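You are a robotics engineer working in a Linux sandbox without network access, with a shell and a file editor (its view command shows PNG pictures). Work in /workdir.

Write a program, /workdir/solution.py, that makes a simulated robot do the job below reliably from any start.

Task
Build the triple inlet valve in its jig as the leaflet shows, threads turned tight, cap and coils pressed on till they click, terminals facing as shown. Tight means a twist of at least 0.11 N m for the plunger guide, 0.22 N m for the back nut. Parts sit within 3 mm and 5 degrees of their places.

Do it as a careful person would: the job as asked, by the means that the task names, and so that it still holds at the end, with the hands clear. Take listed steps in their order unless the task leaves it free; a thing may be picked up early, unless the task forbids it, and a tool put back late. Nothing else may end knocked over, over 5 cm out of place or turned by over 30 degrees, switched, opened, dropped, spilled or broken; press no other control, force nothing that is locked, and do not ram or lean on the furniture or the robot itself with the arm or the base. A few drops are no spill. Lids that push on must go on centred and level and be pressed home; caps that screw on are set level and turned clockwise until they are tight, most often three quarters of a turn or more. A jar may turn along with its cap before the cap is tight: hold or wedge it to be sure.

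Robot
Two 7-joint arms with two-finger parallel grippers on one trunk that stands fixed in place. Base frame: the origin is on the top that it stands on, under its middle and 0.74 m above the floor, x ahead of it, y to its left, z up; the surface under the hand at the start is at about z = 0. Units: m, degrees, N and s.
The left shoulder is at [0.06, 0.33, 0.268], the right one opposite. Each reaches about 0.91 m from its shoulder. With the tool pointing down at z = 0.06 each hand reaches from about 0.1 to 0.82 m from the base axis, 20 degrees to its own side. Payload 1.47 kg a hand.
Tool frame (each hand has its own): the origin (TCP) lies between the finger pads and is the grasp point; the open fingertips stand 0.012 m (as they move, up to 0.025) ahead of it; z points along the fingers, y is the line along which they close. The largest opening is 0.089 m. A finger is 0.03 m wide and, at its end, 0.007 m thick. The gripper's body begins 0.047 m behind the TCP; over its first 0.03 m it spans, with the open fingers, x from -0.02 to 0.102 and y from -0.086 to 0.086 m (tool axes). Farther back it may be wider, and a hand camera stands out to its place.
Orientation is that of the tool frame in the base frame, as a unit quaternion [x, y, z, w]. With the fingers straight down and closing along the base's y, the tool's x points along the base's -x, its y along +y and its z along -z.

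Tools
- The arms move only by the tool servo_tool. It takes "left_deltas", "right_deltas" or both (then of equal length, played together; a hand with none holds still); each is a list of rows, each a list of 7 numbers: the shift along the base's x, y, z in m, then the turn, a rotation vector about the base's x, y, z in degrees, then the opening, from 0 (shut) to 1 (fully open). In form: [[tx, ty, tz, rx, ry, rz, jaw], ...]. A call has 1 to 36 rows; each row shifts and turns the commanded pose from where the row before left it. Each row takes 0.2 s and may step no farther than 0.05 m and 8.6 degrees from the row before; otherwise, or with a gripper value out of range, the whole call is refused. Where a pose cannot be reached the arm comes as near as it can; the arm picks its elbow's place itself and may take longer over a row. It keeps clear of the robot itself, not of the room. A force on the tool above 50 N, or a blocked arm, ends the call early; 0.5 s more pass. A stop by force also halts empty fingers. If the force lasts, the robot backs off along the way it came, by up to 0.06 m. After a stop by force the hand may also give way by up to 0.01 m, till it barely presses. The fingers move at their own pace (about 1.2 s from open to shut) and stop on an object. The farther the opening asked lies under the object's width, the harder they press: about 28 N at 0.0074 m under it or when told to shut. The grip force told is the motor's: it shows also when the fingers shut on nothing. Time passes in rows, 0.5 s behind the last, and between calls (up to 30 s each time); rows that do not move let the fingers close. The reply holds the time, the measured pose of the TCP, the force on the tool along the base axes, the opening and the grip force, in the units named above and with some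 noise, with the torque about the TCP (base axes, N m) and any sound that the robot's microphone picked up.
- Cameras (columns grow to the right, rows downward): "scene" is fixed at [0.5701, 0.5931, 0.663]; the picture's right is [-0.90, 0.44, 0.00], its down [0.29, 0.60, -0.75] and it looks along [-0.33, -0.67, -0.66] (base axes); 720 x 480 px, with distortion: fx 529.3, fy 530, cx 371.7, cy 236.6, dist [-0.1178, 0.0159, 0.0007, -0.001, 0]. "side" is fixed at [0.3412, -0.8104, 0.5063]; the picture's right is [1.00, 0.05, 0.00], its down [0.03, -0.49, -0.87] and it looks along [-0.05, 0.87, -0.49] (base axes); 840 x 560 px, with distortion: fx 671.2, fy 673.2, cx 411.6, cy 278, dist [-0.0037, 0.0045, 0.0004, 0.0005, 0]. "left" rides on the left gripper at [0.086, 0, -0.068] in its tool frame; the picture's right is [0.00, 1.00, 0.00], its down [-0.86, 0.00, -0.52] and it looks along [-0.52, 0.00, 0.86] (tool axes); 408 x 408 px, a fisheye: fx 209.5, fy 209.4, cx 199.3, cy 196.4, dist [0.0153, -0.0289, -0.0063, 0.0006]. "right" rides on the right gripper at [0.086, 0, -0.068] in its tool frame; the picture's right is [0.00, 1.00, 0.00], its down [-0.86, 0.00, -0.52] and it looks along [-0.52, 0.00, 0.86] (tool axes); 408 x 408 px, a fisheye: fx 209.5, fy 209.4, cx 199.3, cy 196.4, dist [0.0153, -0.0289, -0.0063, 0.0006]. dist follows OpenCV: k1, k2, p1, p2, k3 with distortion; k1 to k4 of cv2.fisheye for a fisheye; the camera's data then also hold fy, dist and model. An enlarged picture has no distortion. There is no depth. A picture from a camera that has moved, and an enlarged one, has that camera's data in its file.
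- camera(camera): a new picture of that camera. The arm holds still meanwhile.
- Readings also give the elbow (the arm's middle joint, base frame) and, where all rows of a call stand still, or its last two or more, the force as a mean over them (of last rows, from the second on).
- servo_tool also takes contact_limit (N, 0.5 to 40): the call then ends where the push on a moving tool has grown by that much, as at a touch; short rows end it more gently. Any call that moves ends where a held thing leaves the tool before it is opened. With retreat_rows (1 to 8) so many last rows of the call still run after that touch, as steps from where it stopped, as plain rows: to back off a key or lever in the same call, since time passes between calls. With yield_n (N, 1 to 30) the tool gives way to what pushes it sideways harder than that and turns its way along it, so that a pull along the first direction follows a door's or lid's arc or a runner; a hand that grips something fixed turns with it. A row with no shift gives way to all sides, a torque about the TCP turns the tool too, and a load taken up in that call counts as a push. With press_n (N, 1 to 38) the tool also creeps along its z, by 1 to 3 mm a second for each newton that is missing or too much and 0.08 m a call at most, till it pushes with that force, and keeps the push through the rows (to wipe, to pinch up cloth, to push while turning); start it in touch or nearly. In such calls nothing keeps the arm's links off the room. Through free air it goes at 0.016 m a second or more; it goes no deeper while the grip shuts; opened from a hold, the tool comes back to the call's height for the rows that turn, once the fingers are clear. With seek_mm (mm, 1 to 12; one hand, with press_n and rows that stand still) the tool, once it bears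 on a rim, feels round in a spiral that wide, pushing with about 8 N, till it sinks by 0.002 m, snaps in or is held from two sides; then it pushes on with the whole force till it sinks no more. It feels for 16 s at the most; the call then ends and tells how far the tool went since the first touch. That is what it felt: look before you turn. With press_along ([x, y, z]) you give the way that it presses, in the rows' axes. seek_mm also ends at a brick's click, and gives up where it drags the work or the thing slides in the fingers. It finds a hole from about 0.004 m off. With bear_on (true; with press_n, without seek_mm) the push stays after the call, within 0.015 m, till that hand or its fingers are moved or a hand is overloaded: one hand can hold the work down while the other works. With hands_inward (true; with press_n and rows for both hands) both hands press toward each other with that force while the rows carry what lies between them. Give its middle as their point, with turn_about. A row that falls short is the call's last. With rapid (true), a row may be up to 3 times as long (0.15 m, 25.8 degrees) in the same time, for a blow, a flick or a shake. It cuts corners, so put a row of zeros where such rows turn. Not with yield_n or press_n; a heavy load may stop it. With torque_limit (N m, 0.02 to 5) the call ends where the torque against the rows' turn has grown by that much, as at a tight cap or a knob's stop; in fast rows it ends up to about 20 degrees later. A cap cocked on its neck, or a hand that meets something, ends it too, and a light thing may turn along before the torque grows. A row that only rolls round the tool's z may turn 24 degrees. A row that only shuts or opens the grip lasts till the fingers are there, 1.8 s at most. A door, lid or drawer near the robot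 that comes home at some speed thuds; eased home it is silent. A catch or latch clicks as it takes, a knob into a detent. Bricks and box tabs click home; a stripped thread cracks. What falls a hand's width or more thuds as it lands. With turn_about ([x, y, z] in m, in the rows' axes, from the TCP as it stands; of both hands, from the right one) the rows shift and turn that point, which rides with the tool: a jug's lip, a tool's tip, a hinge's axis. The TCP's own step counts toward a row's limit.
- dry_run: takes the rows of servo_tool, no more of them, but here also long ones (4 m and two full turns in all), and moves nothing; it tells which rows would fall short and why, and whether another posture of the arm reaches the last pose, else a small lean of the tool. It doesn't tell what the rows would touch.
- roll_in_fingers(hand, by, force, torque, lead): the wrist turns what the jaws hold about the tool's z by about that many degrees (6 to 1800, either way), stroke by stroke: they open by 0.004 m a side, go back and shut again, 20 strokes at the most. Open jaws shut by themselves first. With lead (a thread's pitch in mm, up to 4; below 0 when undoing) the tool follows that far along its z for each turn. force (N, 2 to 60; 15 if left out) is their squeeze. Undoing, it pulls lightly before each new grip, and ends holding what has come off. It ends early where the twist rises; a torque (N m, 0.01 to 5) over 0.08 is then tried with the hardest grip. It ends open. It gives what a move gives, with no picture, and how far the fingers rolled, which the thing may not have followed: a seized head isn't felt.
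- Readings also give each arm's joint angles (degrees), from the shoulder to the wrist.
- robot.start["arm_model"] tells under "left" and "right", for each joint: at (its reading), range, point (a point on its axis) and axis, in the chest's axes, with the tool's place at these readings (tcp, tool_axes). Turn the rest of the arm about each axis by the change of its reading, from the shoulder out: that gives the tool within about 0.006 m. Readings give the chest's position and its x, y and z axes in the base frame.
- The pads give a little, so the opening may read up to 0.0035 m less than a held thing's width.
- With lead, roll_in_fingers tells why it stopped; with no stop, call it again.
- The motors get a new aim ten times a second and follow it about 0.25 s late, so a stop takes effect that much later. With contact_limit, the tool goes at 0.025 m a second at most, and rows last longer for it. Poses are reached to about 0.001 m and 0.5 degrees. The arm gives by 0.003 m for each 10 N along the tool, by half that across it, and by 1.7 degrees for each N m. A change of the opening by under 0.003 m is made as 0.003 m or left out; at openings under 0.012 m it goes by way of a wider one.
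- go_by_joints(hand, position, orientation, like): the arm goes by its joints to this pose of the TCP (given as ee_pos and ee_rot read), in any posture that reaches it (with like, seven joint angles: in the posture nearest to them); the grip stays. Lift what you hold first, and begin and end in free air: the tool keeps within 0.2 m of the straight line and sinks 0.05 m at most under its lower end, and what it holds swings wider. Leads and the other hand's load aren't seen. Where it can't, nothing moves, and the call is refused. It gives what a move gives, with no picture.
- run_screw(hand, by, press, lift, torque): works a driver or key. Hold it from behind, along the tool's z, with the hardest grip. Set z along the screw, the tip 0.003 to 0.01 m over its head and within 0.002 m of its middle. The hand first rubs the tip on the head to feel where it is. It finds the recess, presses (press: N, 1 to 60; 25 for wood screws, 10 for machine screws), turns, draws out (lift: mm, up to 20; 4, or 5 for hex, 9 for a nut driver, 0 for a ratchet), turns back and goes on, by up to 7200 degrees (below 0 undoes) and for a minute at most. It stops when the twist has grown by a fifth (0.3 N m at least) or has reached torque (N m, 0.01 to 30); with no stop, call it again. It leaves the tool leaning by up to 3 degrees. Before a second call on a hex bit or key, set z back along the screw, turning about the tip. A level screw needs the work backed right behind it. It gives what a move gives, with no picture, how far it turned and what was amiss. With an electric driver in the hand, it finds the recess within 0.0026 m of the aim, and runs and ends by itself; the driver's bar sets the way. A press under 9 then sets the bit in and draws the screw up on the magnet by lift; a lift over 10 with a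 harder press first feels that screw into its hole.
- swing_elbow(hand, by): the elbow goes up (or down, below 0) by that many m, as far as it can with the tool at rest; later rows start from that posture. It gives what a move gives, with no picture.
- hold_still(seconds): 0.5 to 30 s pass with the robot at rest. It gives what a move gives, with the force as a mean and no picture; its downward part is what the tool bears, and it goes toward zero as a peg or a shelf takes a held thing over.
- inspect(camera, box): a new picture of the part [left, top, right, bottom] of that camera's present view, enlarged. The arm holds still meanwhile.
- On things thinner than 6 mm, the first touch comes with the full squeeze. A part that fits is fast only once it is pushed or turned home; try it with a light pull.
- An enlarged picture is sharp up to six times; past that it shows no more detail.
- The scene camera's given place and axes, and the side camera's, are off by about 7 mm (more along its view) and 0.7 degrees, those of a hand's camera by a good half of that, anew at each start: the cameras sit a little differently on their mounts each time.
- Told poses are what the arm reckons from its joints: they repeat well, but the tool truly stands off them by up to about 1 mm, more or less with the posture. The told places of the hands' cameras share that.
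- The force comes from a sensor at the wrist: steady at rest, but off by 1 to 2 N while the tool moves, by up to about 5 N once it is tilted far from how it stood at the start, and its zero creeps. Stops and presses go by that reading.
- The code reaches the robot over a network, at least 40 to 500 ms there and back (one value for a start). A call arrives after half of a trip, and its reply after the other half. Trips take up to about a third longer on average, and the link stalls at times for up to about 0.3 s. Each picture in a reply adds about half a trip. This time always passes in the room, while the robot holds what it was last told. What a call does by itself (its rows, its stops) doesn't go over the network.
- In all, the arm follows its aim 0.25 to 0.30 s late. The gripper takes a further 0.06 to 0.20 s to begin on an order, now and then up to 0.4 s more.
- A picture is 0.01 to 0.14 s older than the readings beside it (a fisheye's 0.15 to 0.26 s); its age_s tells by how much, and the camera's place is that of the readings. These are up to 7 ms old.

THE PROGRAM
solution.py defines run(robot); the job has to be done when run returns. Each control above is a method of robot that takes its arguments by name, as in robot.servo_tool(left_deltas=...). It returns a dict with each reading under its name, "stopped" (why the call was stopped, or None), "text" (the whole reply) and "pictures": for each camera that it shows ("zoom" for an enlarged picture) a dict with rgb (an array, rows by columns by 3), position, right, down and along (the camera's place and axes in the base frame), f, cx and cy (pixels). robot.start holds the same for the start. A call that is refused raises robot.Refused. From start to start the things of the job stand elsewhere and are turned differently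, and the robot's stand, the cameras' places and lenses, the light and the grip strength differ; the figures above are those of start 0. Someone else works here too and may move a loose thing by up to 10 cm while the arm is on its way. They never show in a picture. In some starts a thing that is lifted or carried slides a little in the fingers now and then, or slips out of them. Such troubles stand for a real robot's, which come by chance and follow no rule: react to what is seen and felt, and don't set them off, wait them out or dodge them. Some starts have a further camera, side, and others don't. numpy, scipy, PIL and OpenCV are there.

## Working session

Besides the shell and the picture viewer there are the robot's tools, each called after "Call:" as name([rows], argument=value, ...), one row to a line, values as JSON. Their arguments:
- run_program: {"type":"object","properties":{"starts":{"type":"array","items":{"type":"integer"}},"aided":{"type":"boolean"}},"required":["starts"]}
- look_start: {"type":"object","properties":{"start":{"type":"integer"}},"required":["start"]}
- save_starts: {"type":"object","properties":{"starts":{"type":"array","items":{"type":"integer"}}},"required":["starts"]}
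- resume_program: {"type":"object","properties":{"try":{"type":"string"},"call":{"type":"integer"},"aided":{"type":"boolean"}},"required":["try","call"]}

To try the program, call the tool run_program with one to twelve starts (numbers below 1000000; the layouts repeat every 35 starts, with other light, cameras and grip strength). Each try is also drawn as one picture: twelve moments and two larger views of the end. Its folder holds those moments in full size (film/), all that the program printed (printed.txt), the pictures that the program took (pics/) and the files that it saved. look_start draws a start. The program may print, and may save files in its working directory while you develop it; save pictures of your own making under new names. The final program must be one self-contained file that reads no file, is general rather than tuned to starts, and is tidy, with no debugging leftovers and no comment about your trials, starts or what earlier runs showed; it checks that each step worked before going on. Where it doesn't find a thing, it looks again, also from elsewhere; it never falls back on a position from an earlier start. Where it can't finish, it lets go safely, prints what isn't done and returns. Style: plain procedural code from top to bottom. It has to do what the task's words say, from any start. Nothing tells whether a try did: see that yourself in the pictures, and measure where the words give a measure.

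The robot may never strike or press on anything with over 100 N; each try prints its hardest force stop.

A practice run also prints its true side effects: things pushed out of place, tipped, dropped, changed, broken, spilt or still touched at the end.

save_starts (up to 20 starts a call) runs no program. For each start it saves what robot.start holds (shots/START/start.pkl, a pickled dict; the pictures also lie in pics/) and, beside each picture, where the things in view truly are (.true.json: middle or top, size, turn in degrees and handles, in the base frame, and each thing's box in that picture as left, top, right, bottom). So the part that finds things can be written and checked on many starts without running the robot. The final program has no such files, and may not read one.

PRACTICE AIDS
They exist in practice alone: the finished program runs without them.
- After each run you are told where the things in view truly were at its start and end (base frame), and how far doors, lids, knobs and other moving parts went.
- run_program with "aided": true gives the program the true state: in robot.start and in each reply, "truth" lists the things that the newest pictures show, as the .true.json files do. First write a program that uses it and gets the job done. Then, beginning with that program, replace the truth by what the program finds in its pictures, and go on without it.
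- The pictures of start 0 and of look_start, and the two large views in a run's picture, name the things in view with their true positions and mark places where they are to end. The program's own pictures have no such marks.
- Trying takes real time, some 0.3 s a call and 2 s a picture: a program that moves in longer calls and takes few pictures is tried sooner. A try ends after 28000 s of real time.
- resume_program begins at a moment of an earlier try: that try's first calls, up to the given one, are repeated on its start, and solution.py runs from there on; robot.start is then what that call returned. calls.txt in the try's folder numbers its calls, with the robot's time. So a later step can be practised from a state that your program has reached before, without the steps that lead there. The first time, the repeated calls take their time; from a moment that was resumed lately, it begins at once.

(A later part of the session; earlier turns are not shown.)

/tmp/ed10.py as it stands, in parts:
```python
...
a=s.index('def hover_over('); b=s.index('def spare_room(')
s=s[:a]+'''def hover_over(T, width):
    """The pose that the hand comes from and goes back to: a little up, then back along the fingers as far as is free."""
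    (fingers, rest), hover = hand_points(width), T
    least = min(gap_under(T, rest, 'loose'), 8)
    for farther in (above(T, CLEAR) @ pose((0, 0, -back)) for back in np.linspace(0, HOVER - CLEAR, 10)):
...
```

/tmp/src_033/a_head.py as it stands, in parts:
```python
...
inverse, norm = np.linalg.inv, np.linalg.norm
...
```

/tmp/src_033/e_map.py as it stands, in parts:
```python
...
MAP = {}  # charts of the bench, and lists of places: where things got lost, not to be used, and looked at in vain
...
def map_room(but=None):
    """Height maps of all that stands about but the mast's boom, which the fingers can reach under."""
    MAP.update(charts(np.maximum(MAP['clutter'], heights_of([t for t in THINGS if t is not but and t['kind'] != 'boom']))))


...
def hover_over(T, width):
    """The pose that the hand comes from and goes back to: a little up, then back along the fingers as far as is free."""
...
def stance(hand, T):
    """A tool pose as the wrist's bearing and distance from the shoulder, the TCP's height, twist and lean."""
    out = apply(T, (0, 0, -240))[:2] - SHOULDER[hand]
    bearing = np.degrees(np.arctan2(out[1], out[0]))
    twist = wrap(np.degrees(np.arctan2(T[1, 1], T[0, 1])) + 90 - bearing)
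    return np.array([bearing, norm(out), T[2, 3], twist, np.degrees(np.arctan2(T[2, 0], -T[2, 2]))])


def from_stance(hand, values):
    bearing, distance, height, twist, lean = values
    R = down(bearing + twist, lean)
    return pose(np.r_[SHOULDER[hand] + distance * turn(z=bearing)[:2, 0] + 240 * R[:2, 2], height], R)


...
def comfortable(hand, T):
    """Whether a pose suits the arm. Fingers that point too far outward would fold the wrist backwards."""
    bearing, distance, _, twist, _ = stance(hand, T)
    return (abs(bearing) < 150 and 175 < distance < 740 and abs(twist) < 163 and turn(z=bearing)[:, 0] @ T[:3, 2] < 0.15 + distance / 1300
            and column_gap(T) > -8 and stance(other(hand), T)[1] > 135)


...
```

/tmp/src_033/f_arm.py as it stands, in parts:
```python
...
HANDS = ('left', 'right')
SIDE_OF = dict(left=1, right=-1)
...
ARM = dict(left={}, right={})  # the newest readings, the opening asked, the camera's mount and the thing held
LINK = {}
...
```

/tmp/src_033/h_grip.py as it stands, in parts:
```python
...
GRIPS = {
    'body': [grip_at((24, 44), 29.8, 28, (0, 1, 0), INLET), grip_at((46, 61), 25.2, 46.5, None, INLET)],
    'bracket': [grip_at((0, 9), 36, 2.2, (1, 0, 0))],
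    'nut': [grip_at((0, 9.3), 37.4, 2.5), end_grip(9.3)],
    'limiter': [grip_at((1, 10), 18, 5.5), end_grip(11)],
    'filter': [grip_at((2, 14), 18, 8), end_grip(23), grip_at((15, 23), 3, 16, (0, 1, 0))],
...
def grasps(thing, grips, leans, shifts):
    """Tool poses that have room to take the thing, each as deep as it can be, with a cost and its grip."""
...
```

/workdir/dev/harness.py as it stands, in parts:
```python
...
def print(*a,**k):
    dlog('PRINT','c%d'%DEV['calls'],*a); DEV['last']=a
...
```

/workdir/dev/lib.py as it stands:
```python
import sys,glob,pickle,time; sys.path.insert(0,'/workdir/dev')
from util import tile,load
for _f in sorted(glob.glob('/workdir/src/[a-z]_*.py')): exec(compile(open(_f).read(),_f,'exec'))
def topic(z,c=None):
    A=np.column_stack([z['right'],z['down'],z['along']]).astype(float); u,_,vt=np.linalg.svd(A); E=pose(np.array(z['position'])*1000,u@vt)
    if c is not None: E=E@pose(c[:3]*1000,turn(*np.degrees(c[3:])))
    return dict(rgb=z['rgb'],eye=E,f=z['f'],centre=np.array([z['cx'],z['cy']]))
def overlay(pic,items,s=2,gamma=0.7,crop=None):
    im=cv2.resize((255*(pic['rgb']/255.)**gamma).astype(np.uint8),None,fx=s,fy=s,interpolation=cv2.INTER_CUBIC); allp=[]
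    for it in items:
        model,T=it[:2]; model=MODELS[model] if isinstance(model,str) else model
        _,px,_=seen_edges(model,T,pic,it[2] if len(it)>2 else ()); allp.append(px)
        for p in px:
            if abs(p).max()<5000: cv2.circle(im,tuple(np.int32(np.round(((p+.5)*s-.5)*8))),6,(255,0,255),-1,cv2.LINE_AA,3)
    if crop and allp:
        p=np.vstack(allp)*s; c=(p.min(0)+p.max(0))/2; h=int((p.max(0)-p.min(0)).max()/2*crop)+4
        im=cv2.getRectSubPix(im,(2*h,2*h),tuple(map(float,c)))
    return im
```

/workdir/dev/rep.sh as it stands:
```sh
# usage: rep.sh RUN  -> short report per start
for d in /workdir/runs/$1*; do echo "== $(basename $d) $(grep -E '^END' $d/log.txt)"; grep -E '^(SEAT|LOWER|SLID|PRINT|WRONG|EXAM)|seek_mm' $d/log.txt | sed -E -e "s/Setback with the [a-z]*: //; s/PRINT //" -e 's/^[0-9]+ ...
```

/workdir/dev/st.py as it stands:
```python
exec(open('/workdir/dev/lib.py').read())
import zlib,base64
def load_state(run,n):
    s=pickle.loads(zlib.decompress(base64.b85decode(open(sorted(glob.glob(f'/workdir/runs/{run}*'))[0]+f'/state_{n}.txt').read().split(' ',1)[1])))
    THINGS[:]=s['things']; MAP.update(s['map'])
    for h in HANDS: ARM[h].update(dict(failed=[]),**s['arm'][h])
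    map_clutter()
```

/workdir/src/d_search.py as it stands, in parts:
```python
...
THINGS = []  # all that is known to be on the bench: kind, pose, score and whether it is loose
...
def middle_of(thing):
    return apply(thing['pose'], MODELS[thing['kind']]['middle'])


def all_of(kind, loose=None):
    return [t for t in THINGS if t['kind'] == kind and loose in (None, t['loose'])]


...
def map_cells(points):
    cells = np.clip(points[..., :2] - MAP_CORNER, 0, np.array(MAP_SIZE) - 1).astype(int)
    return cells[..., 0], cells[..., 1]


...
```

```bash
cd /workdir; awk '{print $2}' /tmp/mon2.txt | sort -n | tail -1; sh dev/rep.sh 034 3000 | sed -E 's/SLID coil [^]]*\] [^]]*\]//g'
```

```text
3442
== 034_start10 END t1809 cpu 94 mem 432
c222 survey1 107 body l 8.0 (0.1 .69) brac l 37.2 (0.1/-0deg .77) nuts r 51.3 (5.2 .74) (-0.3 .68) limi l 57.7 (1.0 .67) filt l 55.0 (-0.6 .80) caps r 56.1 (-0.1 .89) diap l 36.1 (0.3 .78) (0.8 .80) diap l 36.6 (-0.6 .75) (-0.7 .76) diap l 36.1 (0.4 .77) (0.4 .77) plun l 41.4 (1.0 .63) plun r 41.4 (-1.1 .62) plun l 41.8 (-0.6 .63) guid l 37.9 (4.3 .68) (0.2 .70) guid l 37.5 (4.9 .68) (0.6 .69) guid l 37.9 (4.5 .70) (0.2 .70)  coil l 52.7 (-0.3/0deg .61)  coil r 52.9 (-0.5/-0deg .69) EXAM yes coil c1034 [222. -14.  13.] tilt 0 truth [222. -14.  13.] 0 0.72 [0.69 0.59] 5s coil l 53.6 (-0.0/1deg .62) c1071 The valve is built. 

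== 034_start15 END t2646 cpu 161 mem 436
c218 survey1 107 body l 8.5 (-0.0 .75) brac r 37.3 (0.8/-0deg .76) nuts r 51.4 (4.8 .80) (-0.4 .77) limi r 57.8 (-0.4 .63) filt l 55.7 (-0.5 .80) caps r 57.6 (0.1 .90) diap l 36.3 (-0.1 .79) (0.1 .78) diap r 36.2 (-0.3 .77) (-0.5 .77) diap r 35.9 (-0.2 .79) (-0.4 .79) plun l 42.0 (0.0 .69) plun l 41.8 (-0.1 .64) plun r 42.2 (0.1 .70) EXAM yes guide c690 [376. 236.  12.] tilt 106 truth [377. 237.  12.] 106 0.70 [0.53 0.19] 3s guid l 38.3 (4.3 .71) (0.2 .72) EXAM no guide c837 [207. 374.  15.] tilt 90 truth [237. 420.  12.] 106 0.33 [0.16 0.08] 1s c837 the guide is not where it was seen. c863 survey2 10 guide EXAM yes guide c879 [237. 420.  12.] tilt 106 truth [237. 420.  12.] 106 0.70 [0.58 0.19] 3s EXAM yes guide c921 [376. 236.  12.] tilt 106 truth [376. 236.  12.] 106 0.70 [0.54 0.17] 3s guid l 38.2 (4.5 .69) (0.2 .71) EXAM yes guide c1041 [378. 228.  12.] tilt 106 truth [378. 228.  12.] 106 0.71 [0.59 0.16] 3s guid l 37.5 (4.6 .75) (0.4 .75) coil r 54.4 (-0.1/-0deg .74) coil r 53.7 (-0.4/0deg .74) c1230 the hand did not get down to the coil. EXAM yes coil c1264 [   1. -149.   13.] tilt 0 truth [   2. -149.   13.] 0 0.75 [0.78 0.66] 5s c1289 the hand did not get down to the coil. EXAM yes coil c1325 [   1. -149.   13.] tilt 0 truth [   2. -149.   13.] 0 0.75 [0.75 0.64] 5s  coil l 52.6 (-0.7/1deg .77) c1395 The valve is built. 

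== 034_start17 END t2164 cpu 162 mem 467
c229 survey1 106 body l 8.9 (-0.0 .57) brac r 37.4 (0.2/0deg .76) nuts l 51.5 (4.7 .76) (-0.5 .73) limi l 57.3 (0.2 .58) filt r 55.3 (0.3 .77) caps l 57.5 (-0.1 .88) diap l 36.2 (0.5 .76) (0.4 .75) diap l 36.0 (-0.1 .75) (-0.1 .76) diap l 36.4 (0.4 .77) (0.2 .76) c647 NUDGE True EXAM no plunger c659 [238.  11.  10.] tilt 90 truth [ 328. -142.   15.] 0 0.38 [0.28 0.26] 1s c659 the plunger is not where it was seen. c686 survey2 10 plunger EXAM yes plunger c698 [ 328. -142.   15.] tilt 0 truth [ 328. -142.   15.] 0 0.72 [0.46 0.3 ] 3s plun r 42.4 (-0.4 .66) plun l 41.3 (-0.4 .62) plun l 42.2 (-0.1 .63) EXAM yes guide c831 [433. 114.  12.] tilt 106 truth [434. 114.  12.] 106 0.68 [0.51 0.16] 5s guid r 37.8 (4.5 .74) (1.1 .74) guid r 38.4 (5.2 .74) (0.6 .72) EXAM yes guide c1037 [432. 113.  12.] tilt 106 truth [432. 113.  12.] 106 0.68 [0.57 0.14] 6s guid l 38.5 (4.1 .72) (-0.0 .73) coil l 54.0 (-0.8/-0deg .76)  c1209 something lies where the coil was to stand.  c1220 something lies where the coil was to stand.  c1230 something lies where the coil was to stand.  c1241 something lies where the coil was to stand.  c1251 something lies where the coil was to stand. c1260 something lies where the coil was to stand. c1269 something lies where the coil was to stand.  c1279 something lies where the coil was to stand. c1282 Setback in clearing the hands: there is no place to put the coil down. c1284 Setback in clearing the hands: there is no place to put the coil down. c1286 Setback in clearing the hands: there is no place to put the coil down. c1286 Not done: coil, coil. 

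== 034_start2 END t1282 cpu 253 mem 445
c225 survey1 112 body l 8.3 (0.2 .73) brac r 37.5 (-0.0/-0deg .74) nuts r 51.3 (4.4 .80) (-1.0 .73) limi r 57.5 (-0.5 .67) c389 the fingers did not close on the filter. c416 survey2 10 filter EXAM no filter c416 [ 163. -412.   11.] tilt 0 truth [ 162. -413.   12.] 0 0.29 [] 0s EXAM no filter c430 [ 429. -150.   15.] tilt 90 truth [ 162. -413.   12.] 0 0.41 [0.13 0.12] 4s c583 survey3 85 filter EXAM no filter c583 [ 163. -412.   11.] tilt 0 truth [ 162. -413.   12.] 0 0.29 [] 0s EXAM no filter c595 [325. -34.  15.] tilt 90 truth [ 162. -413.   12.] 0 0.51 [0.31 0.21] 11s EXAM no filter c612 [320.  39.  15.] tilt 90 truth [ 162. -413.   12.] 0 0.38 [0.1  0.06] 4s EXAM no filter c628 [325. -80.  15.] tilt 90 truth [ 162. -413.   12.] 0 0.51 [0.17 0.17] 12s EXAM no filter c640 [ 426. -137.   15.] tilt 90 truth [ 162. -413.   12.] 0 0.40 [0.16 0.15] 4s EXAM no filter c652 [434. -37.  15.] tilt 90 truth [ 162. -413.   12.] 0 0.53 [0.18 0.15] 13s c652 no loose filter is to be found. c764 survey4 65 filter EXAM no filter c764 [ 162. -411.   12.] tilt 0 truth [ 162. -413.   12.] 0 0.42 [] 0s EXAM no filter c777 [327. -64.  15.] tilt 90 truth [ 162. -413.   12.] 0 0.50 [0.16 0.17] 12s EXAM no filter c792 [432.  39.  15.] tilt 90 truth [ 162. -413.   12.] 0 0.43 [0.12 0.13] 8s EXAM no filter c811 [ 327. -142.   17.] tilt 0 truth [ 162. -413.   12.] 0 0.38 [0.12 0.07] 3s c811 no loose filter is to be found. c814 CRASH   File "solution.py", line 1870, in survey     if DEV['whole']>3: raise RuntimeError('ABORT surveys')                        ^^^^^^^^^^^^^^^^^^^^^^^^^^^^^^^^^^^ RuntimeError: ABORT surveys  

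== 034_start3 END t3171 cpu 292 mem 476
c230 survey1 111 body l 8.4 (0.4 .59) brac r 37.8 (0.6/0deg .75) nuts l 51.4 (4.9 .78) (-0.3 .77) limi l 57.4 (-0.1 .63) filt r 55.2 (-0.7 .77) caps l 57.1 (-0.0 .89) diap r 36.1 (0.0 .77) (-0.2 .78) diap r 36.0 (0.8 .77) (0.5 .75) diap l 36.4 (-0.2 .76) (-0.3 .76) plun r 41.6 (0.4 .64) plun r 41.5 (-0.6 .63) c723 NUDGE False c723 no hand can get at the plunger. c725 NUDGE False c725 no hand can get at the plunger. c727 NUDGE False c727 no hand can get at the plunger. c729 NUDGE False c729 no hand can get at the plunger. c731 NUDGE False c731 no hand can get at the plunger. c733 SKIP plunger EXAM yes guide c782 [183.  31.  12.] tilt 106 truth [183.  31.  12.] 106 0.71 [0.61 0.18] 3s guid r 38.3 (5.7 .75) (1.3 .74) EXAM no guide c932 [122. 183.  15.] tilt 90 truth [122. 183.  15.] 90 0.71 [] 0s c932 the guide is not where it was seen. c963 survey2 10 guide EXAM no guide c998 [122. 182.  15.] tilt 90 truth [122. 183.  15.] 90 0.32 [] 0s EXAM no guide c1010 [308.  79.  18.] tilt 106 truth [305. -50.  66.] 0 0.45 [0.14 0.07] 4s EXAM no guide c1023 [322.  13.  18.] tilt 106 truth [305. -50.  66.] 0 0.46 [0.12 0.07] 4s EXAM no guide c1035 [373.  83.  21.] tilt 90 truth [305. -50.  66.] 0 0.51 [0.16 0.09] 9s c1064 the right wrist hangs too low. EXAM yes guide c1118 [179. -38.  12.] tilt 106 truth [179. -39.  12.] 106 0.69 [0.53 0.15] 3s EXAM yes guide c1160 [179. -34.  12.] tilt 106 truth [179. -35.  12.] 106 0.67 [0.5  0.16] 3s guid r 38.2 (4.7 .69) (0.3 .69) c1392 survey3 90 guide EXAM no guide c1448 [122. 182.  15.] tilt 90 truth [122. 183.  15.] 90 0.30 [] 1s EXAM no guide c1465 [288.   9.  21.] tilt 90 truth [305.   0.  66.] 0 0.49 [0.22 0.21] 12s EXAM no guide c1484 [306. -78.  18.] tilt 106 truth [306. -50.  66.] 0 0.42 [0.08 0.07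] 5s EXAM no guide c1498 [367.  96.  18.] tilt 106 truth [305.   0.  66.] 0 0.46 [0.19 0.09] 5s EXAM no guide c1512 [291.  72.  18.] tilt 106 truth [305.   0.  66.] 0 0.53 [0.25 0.1 ] 5s c1512 no loose guide is to be found. c1677 survey4 95 guide EXAM no guide c1692 [283.  25.  29.] tilt 0 truth [305.   0.  66.] 0 0.48 [0.38 0.31] 5s EXAM no guide c1710 [ 640. -119.   12.] tilt 106 truth [306. -50.  66.] 0 0.48 [] 1s EXAM no guide c1727 [516.  -8.  12.] tilt 106 truth [305.   0.  66.] 0 0.45 [0.29 0.2 ] 4s c1727 no loose guide is to be found. c1729 CRASH   File "solution.py", line 1870, in survey     if DEV['whole']>3: raise RuntimeError('ABORT surveys')                        ^^^^^^^^^^^^^^^^^^^^^^^^^^^^^^^^^^^ RuntimeError: ABORT surveys  

== 034_start4 END t1940 cpu 86 mem 433
c209 survey1 102 body r 7.2 (0.4 .61) brac r 37.7 (0.5/-0deg .76) nuts l 51.6 (5.1 .80) (-0.2 .81) SLID limiter [0.9 0.  1.3] [ 0.  -0.2  0. ] limi l 57.7 (-0.2 .65) filt l 55.1 (-0.9 .75) caps r 57.8 (-0.3 .89) diap l 36.2 (-0.7 .77) (-0.5 .79) diap l 36.3 (0.4 .75) (0.2 .75) diap l 36.2 (0.4 .75) (0.2 .74) plun l 42.2 (0.3 .65) plun l 42.1 (-1.0 .63) plun l 42.0 (-1.3 .70) EXAM no guide c670 [128.  34.  15.] tilt 90 truth [208. -11.  12.] 106 0.00 [0.01 0.01] 1s c670 the guide is not where it was seen. c696 survey2 10 guide EXAM yes guide c709 [209. -11.  12.] tilt 106 truth [208. -11.  12.] 106 0.71 [0.61 0.14] 4s guid l 39.0 (4.6 .69) (0.1 .70) SLID guide [ 2.9  0.1 -1.5] [-0.  -1.4  0. ] guid l 38.5 (4.3 .69) (0.4 .68) guid l 38.6 (4.3 .72) (0.2 .71) coil l 54.3 (-0.3/0deg .62)  coil l 52.5 (-0.5/0deg .75)   coil l 52.3 (-0.6/0deg .75) c1054 The valve is built. 

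== 034_start5 END t2355 cpu 107 mem 441
c222 survey1 112 body r 8.4 (0.2 .72) brac r 37.1 (0.4/-0deg .76) nuts l 51.4 (4.8 .67) (-0.3 .66) limi r 58.5 (-0.0 .58) filt r 55.8 (-0.2 .80) caps r 57.6 (-0.2 .90) diap l 36.6 (-0.0 .79) (-0.0 .79) diap r 36.6 (0.3 .77) (0.4 .79) c535 the diaphragm did not come up. c556 survey2 10 diaphragm EXAM yes diaphragm c568 [349. 289.   6.] tilt 0 truth [349. 289.   7.] 0 0.81 [0.72 0.43] 4s diap l 36.5 (-0.5 .78) (-0.3 .77) plun r 42.6 (-0.6 .68) plun r 41.8 (-0.7 .64) plun l 42.2 (-0.3 .66) guid l 38.3 (4.6 .70) (0.4 .71) EXAM yes guide c810 [390. 129.  12.] tilt 106 truth [390. 129.  12.] 106 0.71 [0.65 0.14] 3s guid l 38.6 (4.7 .72) (0.2 .71) EXAM yes guide c930 [387. 131.  12.] tilt 106 truth [387. 131.  12.] 106 0.71 [0.59 0.13] 5s guid l 38.5 (4.5 .72) (0.8 .73)  coil r 52.8 (0.3/0deg .62) c1047 the coil did not come up. c1070 survey3 10 coil EXAM yes coil c1082 [ 510. -349.   13.] tilt 0 truth [ 510. -349.   13.] 0 0.74 [0.64 0.55] 5s c1094 the fingers did not close on the coil. c1118 survey4 10 coil EXAM yes coil c1130 [ 432. -383.   13.] tilt 0 truth [ 432. -383.   13.] 0 0.74 [0.59 0.51] 4s coil r 54.4 (-0.3/-0deg .59) coil r 54.4 (0.3/0deg .62) c1216 The valve is built. 

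== 034_start6 END t2056 cpu 158 mem 569
c224 survey1 117 plunger c393 survey2 100 plunger EXAM no plunger c408 [123.  50.  15.] tilt 0 truth [350. 266.  15.] 0 0.52 [0.29 0.26] 3s EXAM no plunger c420 [ 327. -173.   10.] tilt 90 truth [483. 171.  15.] 0 0.52 [0.32 0.31] 3s EXAM yes plunger c434 [483. 171.  15.] tilt 0 truth [483. 171.  15.] 0 0.66 [0.52 0.42] 3s body l 8.9 (0.2 .70) brac r 37.7 (1.3/0deg .77) nuts r 51.4 (5.3 .80) (-0.2 .74) limi l 57.5 (0.7 .68) filt r 55.1 (-0.7 .75) caps r 57.6 (0.6 .90) diap r 36.6 (-0.3 .75) (-0.3 .74) diap l 36.6 (-0.3 .74) (-0.5 .75) diap r 36.1 (-0.6 .77) (-0.3 .77) plun r 42.1 (-0.8 .67) plun l 41.9 (0.4 .67) plun l 41.8 (-1.0 .69) guid r 38.4 (5.5 .75) (1.5 .75) guid r 40.2 (5.7 .72) (1.3 .72) guid r 38.6 (4.9 .71) (0.9 .72) coil r 53.9 (0.4/-0deg .78) coil r 54.2 (0.4/1deg .59) coil r 53.8 (0.4/-0deg .77) c1282 The valve is built. 
```

```bash
cd /workdir; cat dev/show.sh; . dev/show.sh; show 034_start17 1160 1222 190
```

```text
show () 
{ 
    awk -v a=$2 -v b=$3 '{n=$1+0; if($1 ~ /^[0-9]+$/) c=n} c>=a && c<=b' runs/$1/log.txt | grep -v -E "locate|   fit" | cut -c1-${4:-200}
}
1160 dry_run right right: row 1, 2, 3, 4, 5, 6, 7, 8, 9, 10, 11, 12, 13, 14, 15, 16, 17, 18, 19, 28, 29 (row 1: the arm is stretched; short by 0.303 m and 0.0 degrees; another posture of the
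1161 dry_run left left: row 29, 30 (row 29: the arm would meet the robot's body; short by 0.028 m and 0.0 degrees; no clear posture reaches the last pose from here)
1162 dry_run left left: row 23, 24, 25, 26, 27, 28, 29, 30 (row 23: the arm would meet the other arm; short by 0.008 m and 0.0 degrees; no clear posture reaches the last pose from here)
1163 dry_run right right: row 10, 11, 12 (row 10: the arm would meet the robot's body; short by 0.022 m and 0.0 degrees; no clear posture reaches the last pose from here)
1164 dry_run left left: row 29, 30 (row 29: the arm would meet the robot's body; short by 0.044 m and 0.0 degrees; no clear posture reaches the last pose from here)
1165 dry_run left left: row 22, 23, 24, 25, 26, 27, 28, 29, 30 (row 22: the arm would meet the other arm; short by 0.005 m and 0.0 degrees; no clear posture reaches the last pose from here)
1166 dry_run left left: row 27, 28, 29, 30 (row 27: the arm would meet the robot's body; short by 0.007 m and 0.0 degrees; no clear posture reaches the last pose from here)
1167 dry_run left left: row 25, 26, 27, 28, 29, 30 (row 25: the arm would meet the other arm; short by 0.039 m and 4.0 degrees; no clear posture reaches the last pose from here)
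1168 dry_run left left: row 29, 30 (row 29: the arm would meet the robot's body; short by 0.044 m and 0.0 degrees; no clear posture reaches the last pose from here)
1169 dry_run right right: row 11, 12 (row 11: the arm would meet the robot's body; short by 0.015 m and 0.0 degrees; no clear posture reaches the last pose from here; it does with the tool t
1170 dry_run left left: row 29, 30 (row 29: the arm would meet the robot's body; short by 0.037 m and 0.0 degrees; no clear posture reaches the last pose from here)
1171 dry_run right right: row 11, 12 (row 11: the arm would meet the robot's body; short by 0.042 m and 0.0 degrees; no clear posture reaches the last pose from here)
1172 dry_run left left: row 23, 24, 25, 26, 27, 28, 29, 30 (row 23: the arm would meet the other arm; short by 0.025 m and 1.0 degrees; another posture of the arm reaches the last pose)
1173 dry_run left left: row 24, 25, 26, 27, 28, 29 (row 24: the arm would meet the other arm; short by 0.016 m and 0.0 degrees; another posture of the arm reaches the last pose)
1174 dry_run left left: row 23, 24, 25, 26, 27 (row 23: the arm would meet the other arm; short by 0.057 m and 5.0 degrees; another posture of the arm reaches the last pose)
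1175 dry_run left left: row 23, 24, 25, 26, 27 (row 23: the arm would meet the other arm; short by 0.031 m and 3.0 degrees; another posture of the arm reaches the last pose)
1176 dry_run right right: row 11, 12 (row 11: the arm would meet the robot's body; short by 0.025 m and 0.0 degrees; no clear posture reaches the last pose from here)
1177 dry_run left left: row 23, 24, 25, 26, 27, 28, 29, 30 (row 23: the arm would meet the other arm; short by 0.004 m and 0.0 degrees; another posture of the arm reaches the last pose)
1178 dry_run left left: row 24, 25, 26, 27, 28, 29 (row 24: the arm would meet the other arm; short by 0.033 m and 1.0 degrees; another posture of the arm reaches the last pose)
1179 dry_run left left: row 23, 24, 25, 26, 27 (row 23: the arm would meet the other arm; short by 0.068 m and 6.0 degrees; another posture of the arm reaches the last pose)
1180 dry_run left left: row 24, 25, 26, 27, 28 (row 24: the arm would meet the other arm; short by 0.068 m and 6.0 degrees; another posture of the arm reaches the last pose)
1181 dry_run left left: row 28, 29, 30 (row 28: the arm would meet the robot's body; short by 0.005 m and 0.0 degrees; no clear posture reaches the last pose from here)
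1182 dry_run right right: row 11 (row 11: the arm would meet the robot's body; short by 0.006 m and 0.0 degrees; another posture of the arm reaches the last pose)
1183 dry_run right right: row 1, 2, 3, 4, 5, 6, 7, 8, 9, 10, 11, 12, 13, 14, 15, 16, 17, 18, 19, 20, 21, 22, 23, 24 (row 1: the arm is stretched; short by 0.303 m and 0.0 degrees; another po
1184 dry_run right right: row 18 (row 18: the arm would meet the robot's body; short by 0.006 m and 0.0 degrees; another posture of the arm reaches the last pose)
1185 dry_run right right: row 1, 2, 3, 4, 5, 6, 7, 8, 9, 10, 11, 12, 13, 14, 15, 16, 17, 18, 28 (row 1: the arm is stretched; short by 0.303 m and 0.0 degrees; another posture of the arm rea
1186 dry_run left left: row 24, 25, 26, 27, 28, 29, 30 (row 24: the arm would meet the other arm; short by 0.036 m and 4.0 degrees; another posture of the arm reaches the last pose)
1187 dry_run left left: row 25, 26, 27, 28, 29 (row 25: the arm would meet the other arm; short by 0.081 m and 9.0 degrees; another posture of the arm reaches the last pose)
1188 dry_run left left: row 23, 24, 25, 26, 27 (row 23: the arm would meet the other arm; short by 0.043 m and 6.0 degrees; another posture of the arm reaches the last pose)
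1189 dry_run left left: row 24, 25, 26, 27, 28 (row 24: the arm would meet the other arm; short by 0.043 m and 6.0 degrees; another posture of the arm reaches the last pose)
1190 dry_run right every row is in reach
1191 dry_run right every row is in reach
PLAN coil [ 158. -349.   13.] up 1.00 right w 41.5 [  3. 231.  32.  12. -30.] gap 19 -> up 1.00 cpu 3.0
1192 t2029 servo r 2  [340.1 -330.0 330.2] F -1 0 0.1 w49.7 g0 j -2 85 3  
1193 dry_run right every row is in reach
1194 t2033 servo r 14  [195.5 -341.9 80.7] F -1 0 0.3 w49.7 g0 j -8 68 -6  
1195 t2034 servo r 2  [195.6 -341.9 80.7] F -1 0 0.3 w66.3 g0 j -8 68 -6  
LOOK coil c1196 [ 159. -349.   13.] tilt 0 truth [ 157. -349.   13.] 0 
1197 t2036 servo r 2  [195.5 -341.9 80.7] F -1 0 0.2 w55.6 g0 j -8 68 -6  
1198 dry_run right every row is in reach
1199 t2040 servo r 12 conta=5 [176.5 -346.9 32.0] F -0 0 0.4 w55.6 g0 j -10 54 -5  
1200 t2041 servo r 2  [176.7 -346.7 32.4] F 0 1 1.5 w35.6 g28 j -10 55 -5  
1202 t2043 servo r 4  [198.2 -340.6 81.9] F -1 0 -0.5 w34.1 g28 j -8 68 -6  
1203 dry_run right every row is in reach
1204 dry_run right every row is in reach
1205 t2048 servo r 18  [279.3 -261.4 81.5] F -1 -0 0.0 w34.1 g28 j 34 51 46  
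SLID coil [-0.  -0.1 -1. ] [ 0.  -1.6  0. ]
1208 t2050 servo r 3  [273.9 -238.7 47.5] F -1 -0 -0.1 w34.1 g28 j 44 40 43  
1209 t2051 servo r 6 conta=3 [274.1 -239.0 44.7] F -1 0 0.9 w34.1 g28 j 45 40 42 stopped in row 3 (right hand): TOUCH 
PRINT c1209 Setback with the coil: something lies where the coil was to stand.
1210 t2052 servo l 2  [322.3 425.6 328.9] F 0 0 0.4 w69.9 g0 j -7 86 -12  
1211 t2054 servo r 2  [273.9 -239.0 44.7] F -1 -0 0.9 w34.1 g28 j 45 40 42  
1212 t2055 servo r 4  [279.3 -259.7 93.7] F -1 -0 -0.2 w34.1 g28 j 32 53 50  
1213 dry_run right every row is in reach
1214 dry_run right every row is in reach
1215 t2064 servo r 36  [188.6 56.7 81.5] F -0 0 -0.6 w34.1 g28 j 9 66 32  
1216 t2065 servo r 1  [188.7 56.7 81.5] F -0 0 -0.6 w34.1 g28 j 9 66 32  
SLID coil [ 0.4 -0.1 -0.2] [-0.   2.9 -0. ]
1219 t2067 servo r 3  [170.0 46.5 45.7] F -0 0 -0.4 w34.1 g28 j 9 62 32  
1220 t2068 servo r 6 conta=3 [170.0 46.5 42.7] F -0 0 -0.6 w34.1 g28 j 9 61 32 stopped in row 3 (right hand): TOUCH 
PRINT c1220 Setback with the coil: something lies where the coil was to stand.
1221 t2069 servo l 2  [322.3 425.6 328.9] F 0 0 0.4 w69.9 g0 j -7 86 -12  
1222 t2071 servo r 2  [170.1 46.5 42.8] F -1 0 -0.6 w34.1 g27 j 9 61 32  
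```

```bash
cd /workdir; . dev/show.sh; show 034_start15 1215 1232 190; echo; show 034_start15 1268 1290 190; echo;  show 034_start15 1328 1352 190; echo; show 034_start3 715 724 200
```

```text
1215 dry_run right right: row 1, 2, 3, 4, 5, 6, 7, 8, 9, 10, 11, 12, 13, 14, 15, 16, 27 (row 1: the arm is stretched; short by 0.298 m and 0.0 degrees; another posture of the arm reaches the
1216 dry_run right right: row 27 (row 27: the arm would meet the robot's body; short by 0.006 m and 0.0 degrees; another posture of the arm reaches the last pose)
1217 dry_run right right: row 1, 2, 3, 4, 5, 6, 7, 8, 9, 10, 11, 12, 13, 14, 27 (row 1: the arm is stretched; short by 0.298 m and 0.0 degrees; another posture of the arm reaches the last po
1218 dry_run right right: row 28 (row 28: the arm would meet the robot's body; short by 0.006 m and 0.0 degrees; another posture of the arm reaches the last pose)
1219 dry_run right every row is in reach
1220 dry_run right every row is in reach
PLAN coil [   1. -149.   13.] up 1.00 right w 31 [109. 185.  36. 132.  -0.] gap 78 -> up 1.00 cpu 0.2
1221 t2333 servo r 2  [258.4 -528.0 330.7] F -1 -1 0.2 w39.2 g0 j -10 86 -33  
1222 dry_run right every row is in reach
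1223 t2341 servo r 36  [47.4 -135.5 119.8] F -0 -1 0.3 w39.2 g0 j 12 61 -132  
1224 t2343 servo r 6  [-2.1 -155.0 88.5] F -0 -1 0.1 w39.2 g0 j 24 57 -148  
1225 t2345 swing r 0 by=0.3 [-2.1 -154.8 88.7] F -0 -1 0.1 w39.2 g0 j 24 57 -148 right hand out of reach, approached as far as the arm can: row 1 
1226 t2346 servo r 3  [-2.4 -154.7 89.6] F -0 -1 0.0 w39.2 g0 j 24 57 -148  
1227 t2348 servo r 2  [-2.1 -155.0 89.3] F -0 -1 -0.1 w56.0 g0 j 24 57 -148  
LOOK coil c1228 [   1. -149.   13.] tilt 0 truth [   2. -149.   13.] 0 
1229 t2350 servo r 2  [-2.1 -155.0 89.2] F -0 -1 0.1 w45.1 g0 j 24 57 -148  
1230 dry_run right right: row 1, 2, 3 (row 1: the arm would meet the robot's body; short by 0.024 m and 1.0 degrees; another posture of the arm reaches the last pose)
PRINT c1230 Setback with the coil: the hand did not get down to the coil.
1231 t2352 servo l 2  [258.1 528.0 330.0] F -0 -1 0.3 w70.0 g0 j -10 86 -33  
1232 t2353 servo r 2  [-2.1 -155.0 89.2] F -0 -1 0.1 w45.1 g0 j 24 57 -148  

1268 t2426 swing r 0 by=0.3 [258.8 -527.8 329.3] F -1 -1 0.3 w88.9 g0 j -12 87 -31 right hand out of reach, approached as far as the arm can: row 1 
1269 t2427 servo r 3  [258.5 -527.8 330.0] F -0 -2 0.4 w88.9 g0 j -12 86 -31  
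1270 dry_run left left: row 23, 24, 25, 26, 27, 28, 29 (row 23: the arm would meet the other arm; short by 0.018 m and 2.0 degrees; another posture of the arm reaches the last pose)
1271 dry_run left left: row 23, 24, 25, 26, 27, 28 (row 23: the arm would meet the other arm; short by 0.056 m and 6.0 degrees; another posture of the arm reaches the last pose)
1272 dry_run left left: row 22, 23, 24, 25, 26, 27, 28, 29 (row 22: the arm would meet the other arm; short by 0.022 m and 2.0 degrees; no clear posture reaches the last pose from here; it d
1273 dry_run left left: row 23, 24, 25, 26, 27, 28, 29 (row 23: the arm would meet the other arm; short by 0.017 m and 1.0 degrees; another posture of the arm reaches the last pose)
1274 dry_run left left: row 23, 24, 25, 26, 27, 28 (row 23: the arm would meet the other arm; short by 0.01 m and 0.0 degrees; another posture of the arm reaches the last pose)
1275 dry_run left left: row 22, 23, 24, 25, 26, 27, 28, 29 (row 22: the arm would meet the other arm; short by 0.008 m and 0.0 degrees; another posture of the arm reaches the last pose)
1276 dry_run left left: row 21, 22, 23, 24, 25, 26, 27, 28 (row 21: the arm would meet the other arm; short by 0.033 m and 1.0 degrees; another posture of the arm reaches the last pose)
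1277 dry_run left left: row 21, 22, 23, 24, 25, 26, 27, 28 (row 21: the arm would meet the other arm; short by 0.044 m and 1.0 degrees; another posture of the arm reaches the last pose)
1278 dry_run right every row is in reach
1279 dry_run right every row is in reach
PLAN coil [   1. -149.   13.] up 1.00 right w 31 [108. 189.  36. -48.  -0.] gap 82 -> up 1.00 cpu 0.2
1280 t2433 servo r 2  [258.5 -527.8 330.0] F -0 -1 0.5 w38.8 g0 j -12 86 -31  
1281 dry_run right every row is in reach
1282 t2442 servo r 36  [51.1 -131.5 122.4] F -1 -1 0.7 w38.8 g0 j 40 72 6  
1283 t2445 servo r 6  [-0.0 -150.1 91.7] F -1 -2 0.5 w38.8 g0 j 26 57 30  
1284 t2447 swing r 0 by=0.3 [0.1 -150.3 91.7] F -1 -1 0.6 w38.8 g0 j 24 56 32 right hand out of reach, approached as far as the arm can: row 1 
1285 t2448 servo r 3  [0.3 -150.3 90.9] F -1 -1 0.4 w38.8 g0 j 24 56 32  
1286 t2450 servo r 2  [0.2 -150.3 90.9] F -0 -1 0.5 w55.6 g0 j 24 56 32  
LOOK coil c1287 [   2. -149.   13.] tilt 0 truth [   2. -149.   13.] 0 
1288 t2453 servo r 2  [0.2 -150.3 90.8] F -1 -2 0.4 w44.8 g0 j 24 56 32  
1289 dry_run right right: row 1, 2, 3 (row 1: the arm would meet the robot's body; short by 0.02 m and 0.0 degrees; another posture of the arm reaches the last pose)
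PRINT c1289 Setback with the coil: the hand did not get down to the coil.
1290 t2454 servo l 2  [258.1 528.0 330.0] F 0 -1 0.3 w88.9 g0 j -10 86 -33  

1328 t2529 servo r 4  [257.6 -528.3 328.5] F -0 -1 0.7 w88.9 g0 j -48 123 20  
1329 t2532 swing r 0 by=0.3 [258.3 -527.5 328.1] F -1 -2 0.7 w88.6 g0 j -3 85 -41 right hand out of reach, approached as far as the arm can: row 1 
1330 t2533 servo r 3  [258.2 -527.7 329.6] F -1 -2 0.6 w88.9 g0 j -4 85 -41  
1331 dry_run left left: row 23, 24, 25, 26, 27, 28, 29 (row 23: the arm would meet the other arm; short by 0.017 m and 2.0 degrees; another posture of the arm reaches the last pose)
1332 dry_run left left: row 24, 25, 26, 27, 28 (row 24: the arm would meet the other arm; short by 0.026 m and 3.0 degrees; another posture of the arm reaches the last pose)
1333 dry_run left left: row 22, 23, 24, 25, 26, 27, 28, 29 (row 22: the arm would meet the other arm; short by 0.056 m and 5.0 degrees; another posture of the arm reaches the last pose)
1334 dry_run left left: row 20, 21, 22, 23, 24, 25, 26, 27, 28 (row 20: the arm would meet the other arm; short by 0.026 m and 2.0 degrees; another posture of the arm reaches the last pose)
1335 dry_run left left: row 21, 22, 23, 24, 25, 26, 27, 28 (row 21: the arm would meet the other arm; short by 0.03 m and 3.0 degrees; another posture of the arm reaches the last pose)
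1336 dry_run left left: row 22, 23, 24, 25, 26, 27, 28, 29 (row 22: the arm would meet the other arm; short by 0.006 m and 0.0 degrees; no clear posture reaches the last pose from here; it d
PLAN coil none of 6 x 1 cpu 0.2
1337 dry_run left every row is in reach
1338 dry_run left every row is in reach
PLAN coil [   1. -149.   13.] up 1.00 left w 31 [-94. 424.  35. -26.  15.] gap 84 -> up 1.00 cpu 0.1
1339 t2539 servo l 2  [258.1 528.0 330.0] F 0 -1 0.2 w39.2 g0 j -10 86 -33  
1340 dry_run left every row is in reach
1341 t2547 servo l 36  [305.9 3.4 170.2] F -0 -1 0.5 w39.2 g0 j 15 42 -42  
1342 t2552 servo l 18  [7.9 -136.5 90.6] F -0 -1 0.7 w39.2 g0 j 3 20 -28  
1343 t2554 servo l 2  [8.0 -136.4 90.6] F -0 -1 0.5 w56.0 g0 j 3 20 -28  
LOOK coil c1344 [   1. -149.   13.] tilt 0 truth [   2. -149.   13.] 0 
1345 t2556 servo l 2  [8.0 -136.4 90.5] F -0 -1 0.7 w45.1 g0 j 3 20 -28  
1346 dry_run left every row is in reach
1347 t2560 servo l 13 conta=5 [2.1 -147.2 34.8] F -0 -1 1.2 w45.1 g0 j -12 12 -18  
1348 t2562 servo l 2  [2.2 -147.3 35.0] F 0 -1 1.5 w30.8 g23 j -12 12 -18  
1350 t2564 servo l 4  [7.8 -136.9 88.7] F -1 -1 0.0 w30.8 g22 j 2 20 -28  
1351 dry_run left every row is in reach
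1352 dry_run left every row is in reach

715 t1305 servo r 5 conta=3 [304.7 1.0 90.1] F -0 -1 1.1 w8.1 g28 j 5 38 -9 stopped in row 4 (right hand): TOUCH 
716 t1308 servo r 3 press=4 seek_=3 [304.1 0.8 84.1] F -1 -2 2.7 w8.1 g28 j 6 37 -10 the right tool went since the first touch: [-0.0009, -0.0003, -0.0054] stopped in row 3 (right hand): it sank and b
LOWER plun right foot 41.5
717 t1310 servo r 2  [304.1 0.8 83.8] F -0 -1 0.7 w13.7 g0 j 7 37 -10  
718 t1312 servo r 4  [304.9 0.5 138.6] F -0 -1 0.7 w13.7 g0 j -7 47 0  
719 dry_run right every row is in reach
720 t1314 servo r 2  [304.3 1.0 139.4] F -0 -1 0.7 w13.7 g0 j -7 47 0  
721 t1316 servo r 2  [304.4 1.0 139.3] F -0 -1 0.7 w69.9 g0 j -7 47 0  
SEAT plunger right rise -0.6 score 0.63
=== step 11 ('plunger', (0, 50.0)) call 723 cpu 94
PRINT c723 NUDGE False
PRINT c723 Setback with the plunger: no hand can get at the plunger.
724 t1320 servo l 2  [258.0 527.6 328.4] F 0 0 0.1 w70.3 g0 j -9 86 -35  
```

```bash
cd /workdir; cat dev/cu.py; grep -E "^12(2[5-9]|[3-7][0-9]) .*conta" runs/034_start17/log.txt | cut -c1-150; grep -A1 -E "^1(200|205|216) " runs/034_start17/log.txt | grep fit; grep -n -A6 "'coil'" src/b_shapes.py | head -12
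```

```text
# cu.py RUN_start CALL... -> dev/a.png of close-ups
import sys,pickle,cv2,numpy as np,glob
d=glob.glob('/workdir/runs/'+sys.argv[1])[0]
ims=[cv2.resize((255*(pickle.load(open(f'{d}/cu_{int(c):04d}.pkl','rb'))['rgb']/255.)**0.8).astype(np.uint8),(420,420)) for c in sys.argv[2:]]
while len(ims)%3 and len(ims)>3: ims.append(ims[0]*0)
n=min(3,len(ims))
cv2.imwrite('/workdir/dev/a.png',np.vstack([np.hstack(ims[k:k+n]) for k in range(0,len(ims),n)])[...,::-1])
1230 t2082 servo r 6 conta=3 [194.8 109.7 39.1] F -1 -0 -0.2 w34.1 g27 j -71 54 -42 stopped in row 4 (right hand): TOUCH 
1241 t2100 servo r 6 conta=3 [445.9 83.3 39.6] F -1 -0 0.9 w33.5 g28 j 47 40 62 stopped in row 4 (right hand): TOUCH 
1251 t2116 servo r 6 conta=3 [473.3 50.0 37.3] F -1 0 -0.5 w33.5 g27 j -71 54 -50 stopped in row 4 (right hand): TOUCH 
1260 t2132 servo r 6 conta=3 [520.0 147.1 37.5] F -1 -0 0.8 w33.5 g27 j 47 43 72 stopped in row 4 (right hand): TOUCH 
1269 t2144 servo r 6 conta=3 [279.7 197.8 37.1] F -1 -0 1.1 w33.5 g27 j 38 49 59 stopped in row 4 (right hand): TOUCH 
1279 t2155 servo r 6 conta=3 [340.9 261.4 34.5] F -1 -1 0.9 w33.5 g27 j 48 38 69 stopped in row 4 (right hand): TOUCH 
   fit 1201 coil share 0.34 moved [-1.68  0.79  0.97] [-1.9  0.  -3.3] [ 153.1 -354.2   -0. ]
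   fit 1206 coil share 0.21 moved [-0.75 -0.12 -0.02] [-0.   0.8 -0. ] [ 272.4 -237.1   49.5]
   fit 1217 coil share 0.22 moved [ 0.05 -0.08 -0.05] [0.  1.1 0. ] [168.5  45.1  49.4]
50:    'coil': [block(BLUE, (-14.9, 14.8), (-14, 14), (2, 24.8)), block(METAL, (-12, 12), (-15.5, 15.5), (0, 26.5)),
51-             block(BLUE, (-19.9, -14.9), (-8.8, 8.8), (10.3, 23.4)), rod(AIR, 0, 26.5, 7.1)]
52-            + [block(BRASS, (-28, -19.9), (y - 0.4, y + 0.4), (13.4, 19.8)) for y in (-4, 4)],
53-    'column': [rod(LIGHT, 0, 11, 64), rod(LIGHT, 0, 320, 48), block(LIGHT, (-110, 0), (-16, 16), (0, 70))],
54-    'mast': [rod(GREY, 0, 48, 51), block(DARK, (-35, 35), (-36, 36), (0, 88))],
55-    'boom': [block(DARK, (-90, 73), (-28, 28), (88, 107)), rod(DARK, 88, 118, 31, -90)]
56-            + [block(DARK, (-45 - 20 * k, 15 - 20 * k), (-19, 19), (107 + 77 * k, 184 + 77 * k)) for k in range(5)],
```

```bash
cd /workdir; python3 dev/cu.py 034_start17 1196 1201 1206
```

```text
(no output)
```

View /workdir/dev/a.png

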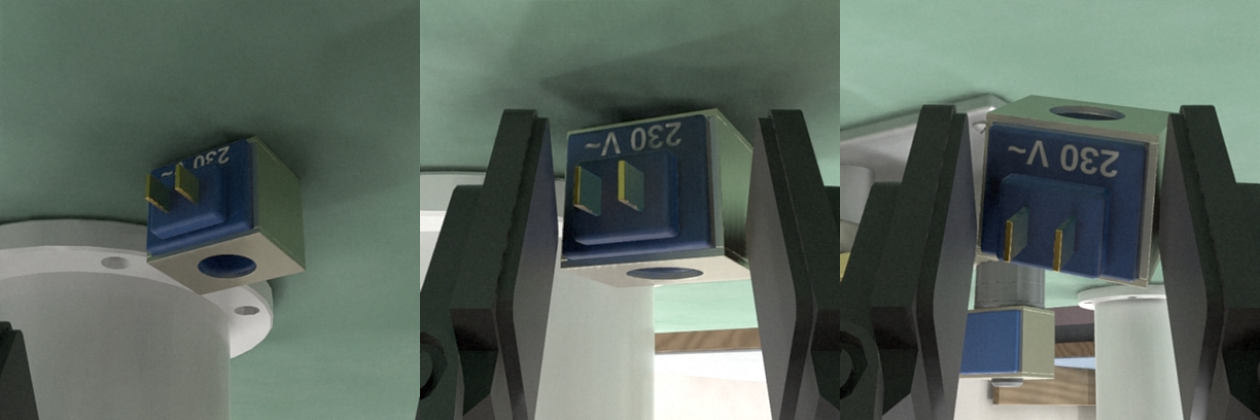

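```bash
cd /workdir; cat > dev/q8.py <<'E'
exec(open('/workdir/dev/st.py').read())
run,n,kind=sys.argv[1:4]
load_state(run,int(n)); LINK.update(setbacks=0)
for h in HANDS:
    ARM[h]['pose']=from_stance(h,(SIDE_OF[h]*45,280,330,-SIDE_OF[h]*45,0)); ARM[h]['joints']=[0]*7; ARM[h]['held']=None
print([(t['kind'],middle_of(t).round()[:2].tolist()) for t in THINGS if t['loose']])
thing=all_of(kind,loose=True)[int(sys.argv[4]) if len(sys.argv)>4 else 0]
map_room(but=thing)
m=middle_of(thing); c=map_cells(m)
crop=MAP['exact'][c[0]-200:c[0]+200,c[1]-200:c[1]+200]
im=cv2.applyColorMap(np.uint8(np.minimum(crop,300)**.6*8.3)[::-1,::-1],cv2.COLORMAP_TURBO); cv2.circle(im,(200,200),5,(255,255,255),1); cv2.imwrite('/workdir/dev/a.png',cv2.resize(im,None,fx=1.5,fy=1.5))
options = grasps(thing, GRIPS[kind], (0, 15, -15, 30, -30, 38, -37, 45, 52, 60), range(-16, 17, 2))
print(m,len(options))
for h in HANDS:
    ok=[(c,T) for c,T,g in options if comfortable(h,T)]
    print(h,len(ok),[ (stance(h,T).round().tolist(),round(norm(hover_over(T,16)-T))) for c,T in sorted(ok,key=lambda o:o[0])[:400:20]])
E
python3 dev/q8.py 034_start3 11 plunger
```

```text
[('coil', [347.0, -361.0]), ('coil', [3.0, -237.0]), ('coil', [72.0, -95.0]), ('guide', [298.0, 263.0]), ('guide', [122.0, 183.0]), ('guide', [61.0, 82.0]), ('plunger', [5.0, 304.0])]
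[  4.6141227  303.79437979  14.8       ] 0
left 0 []
right 0 []
```

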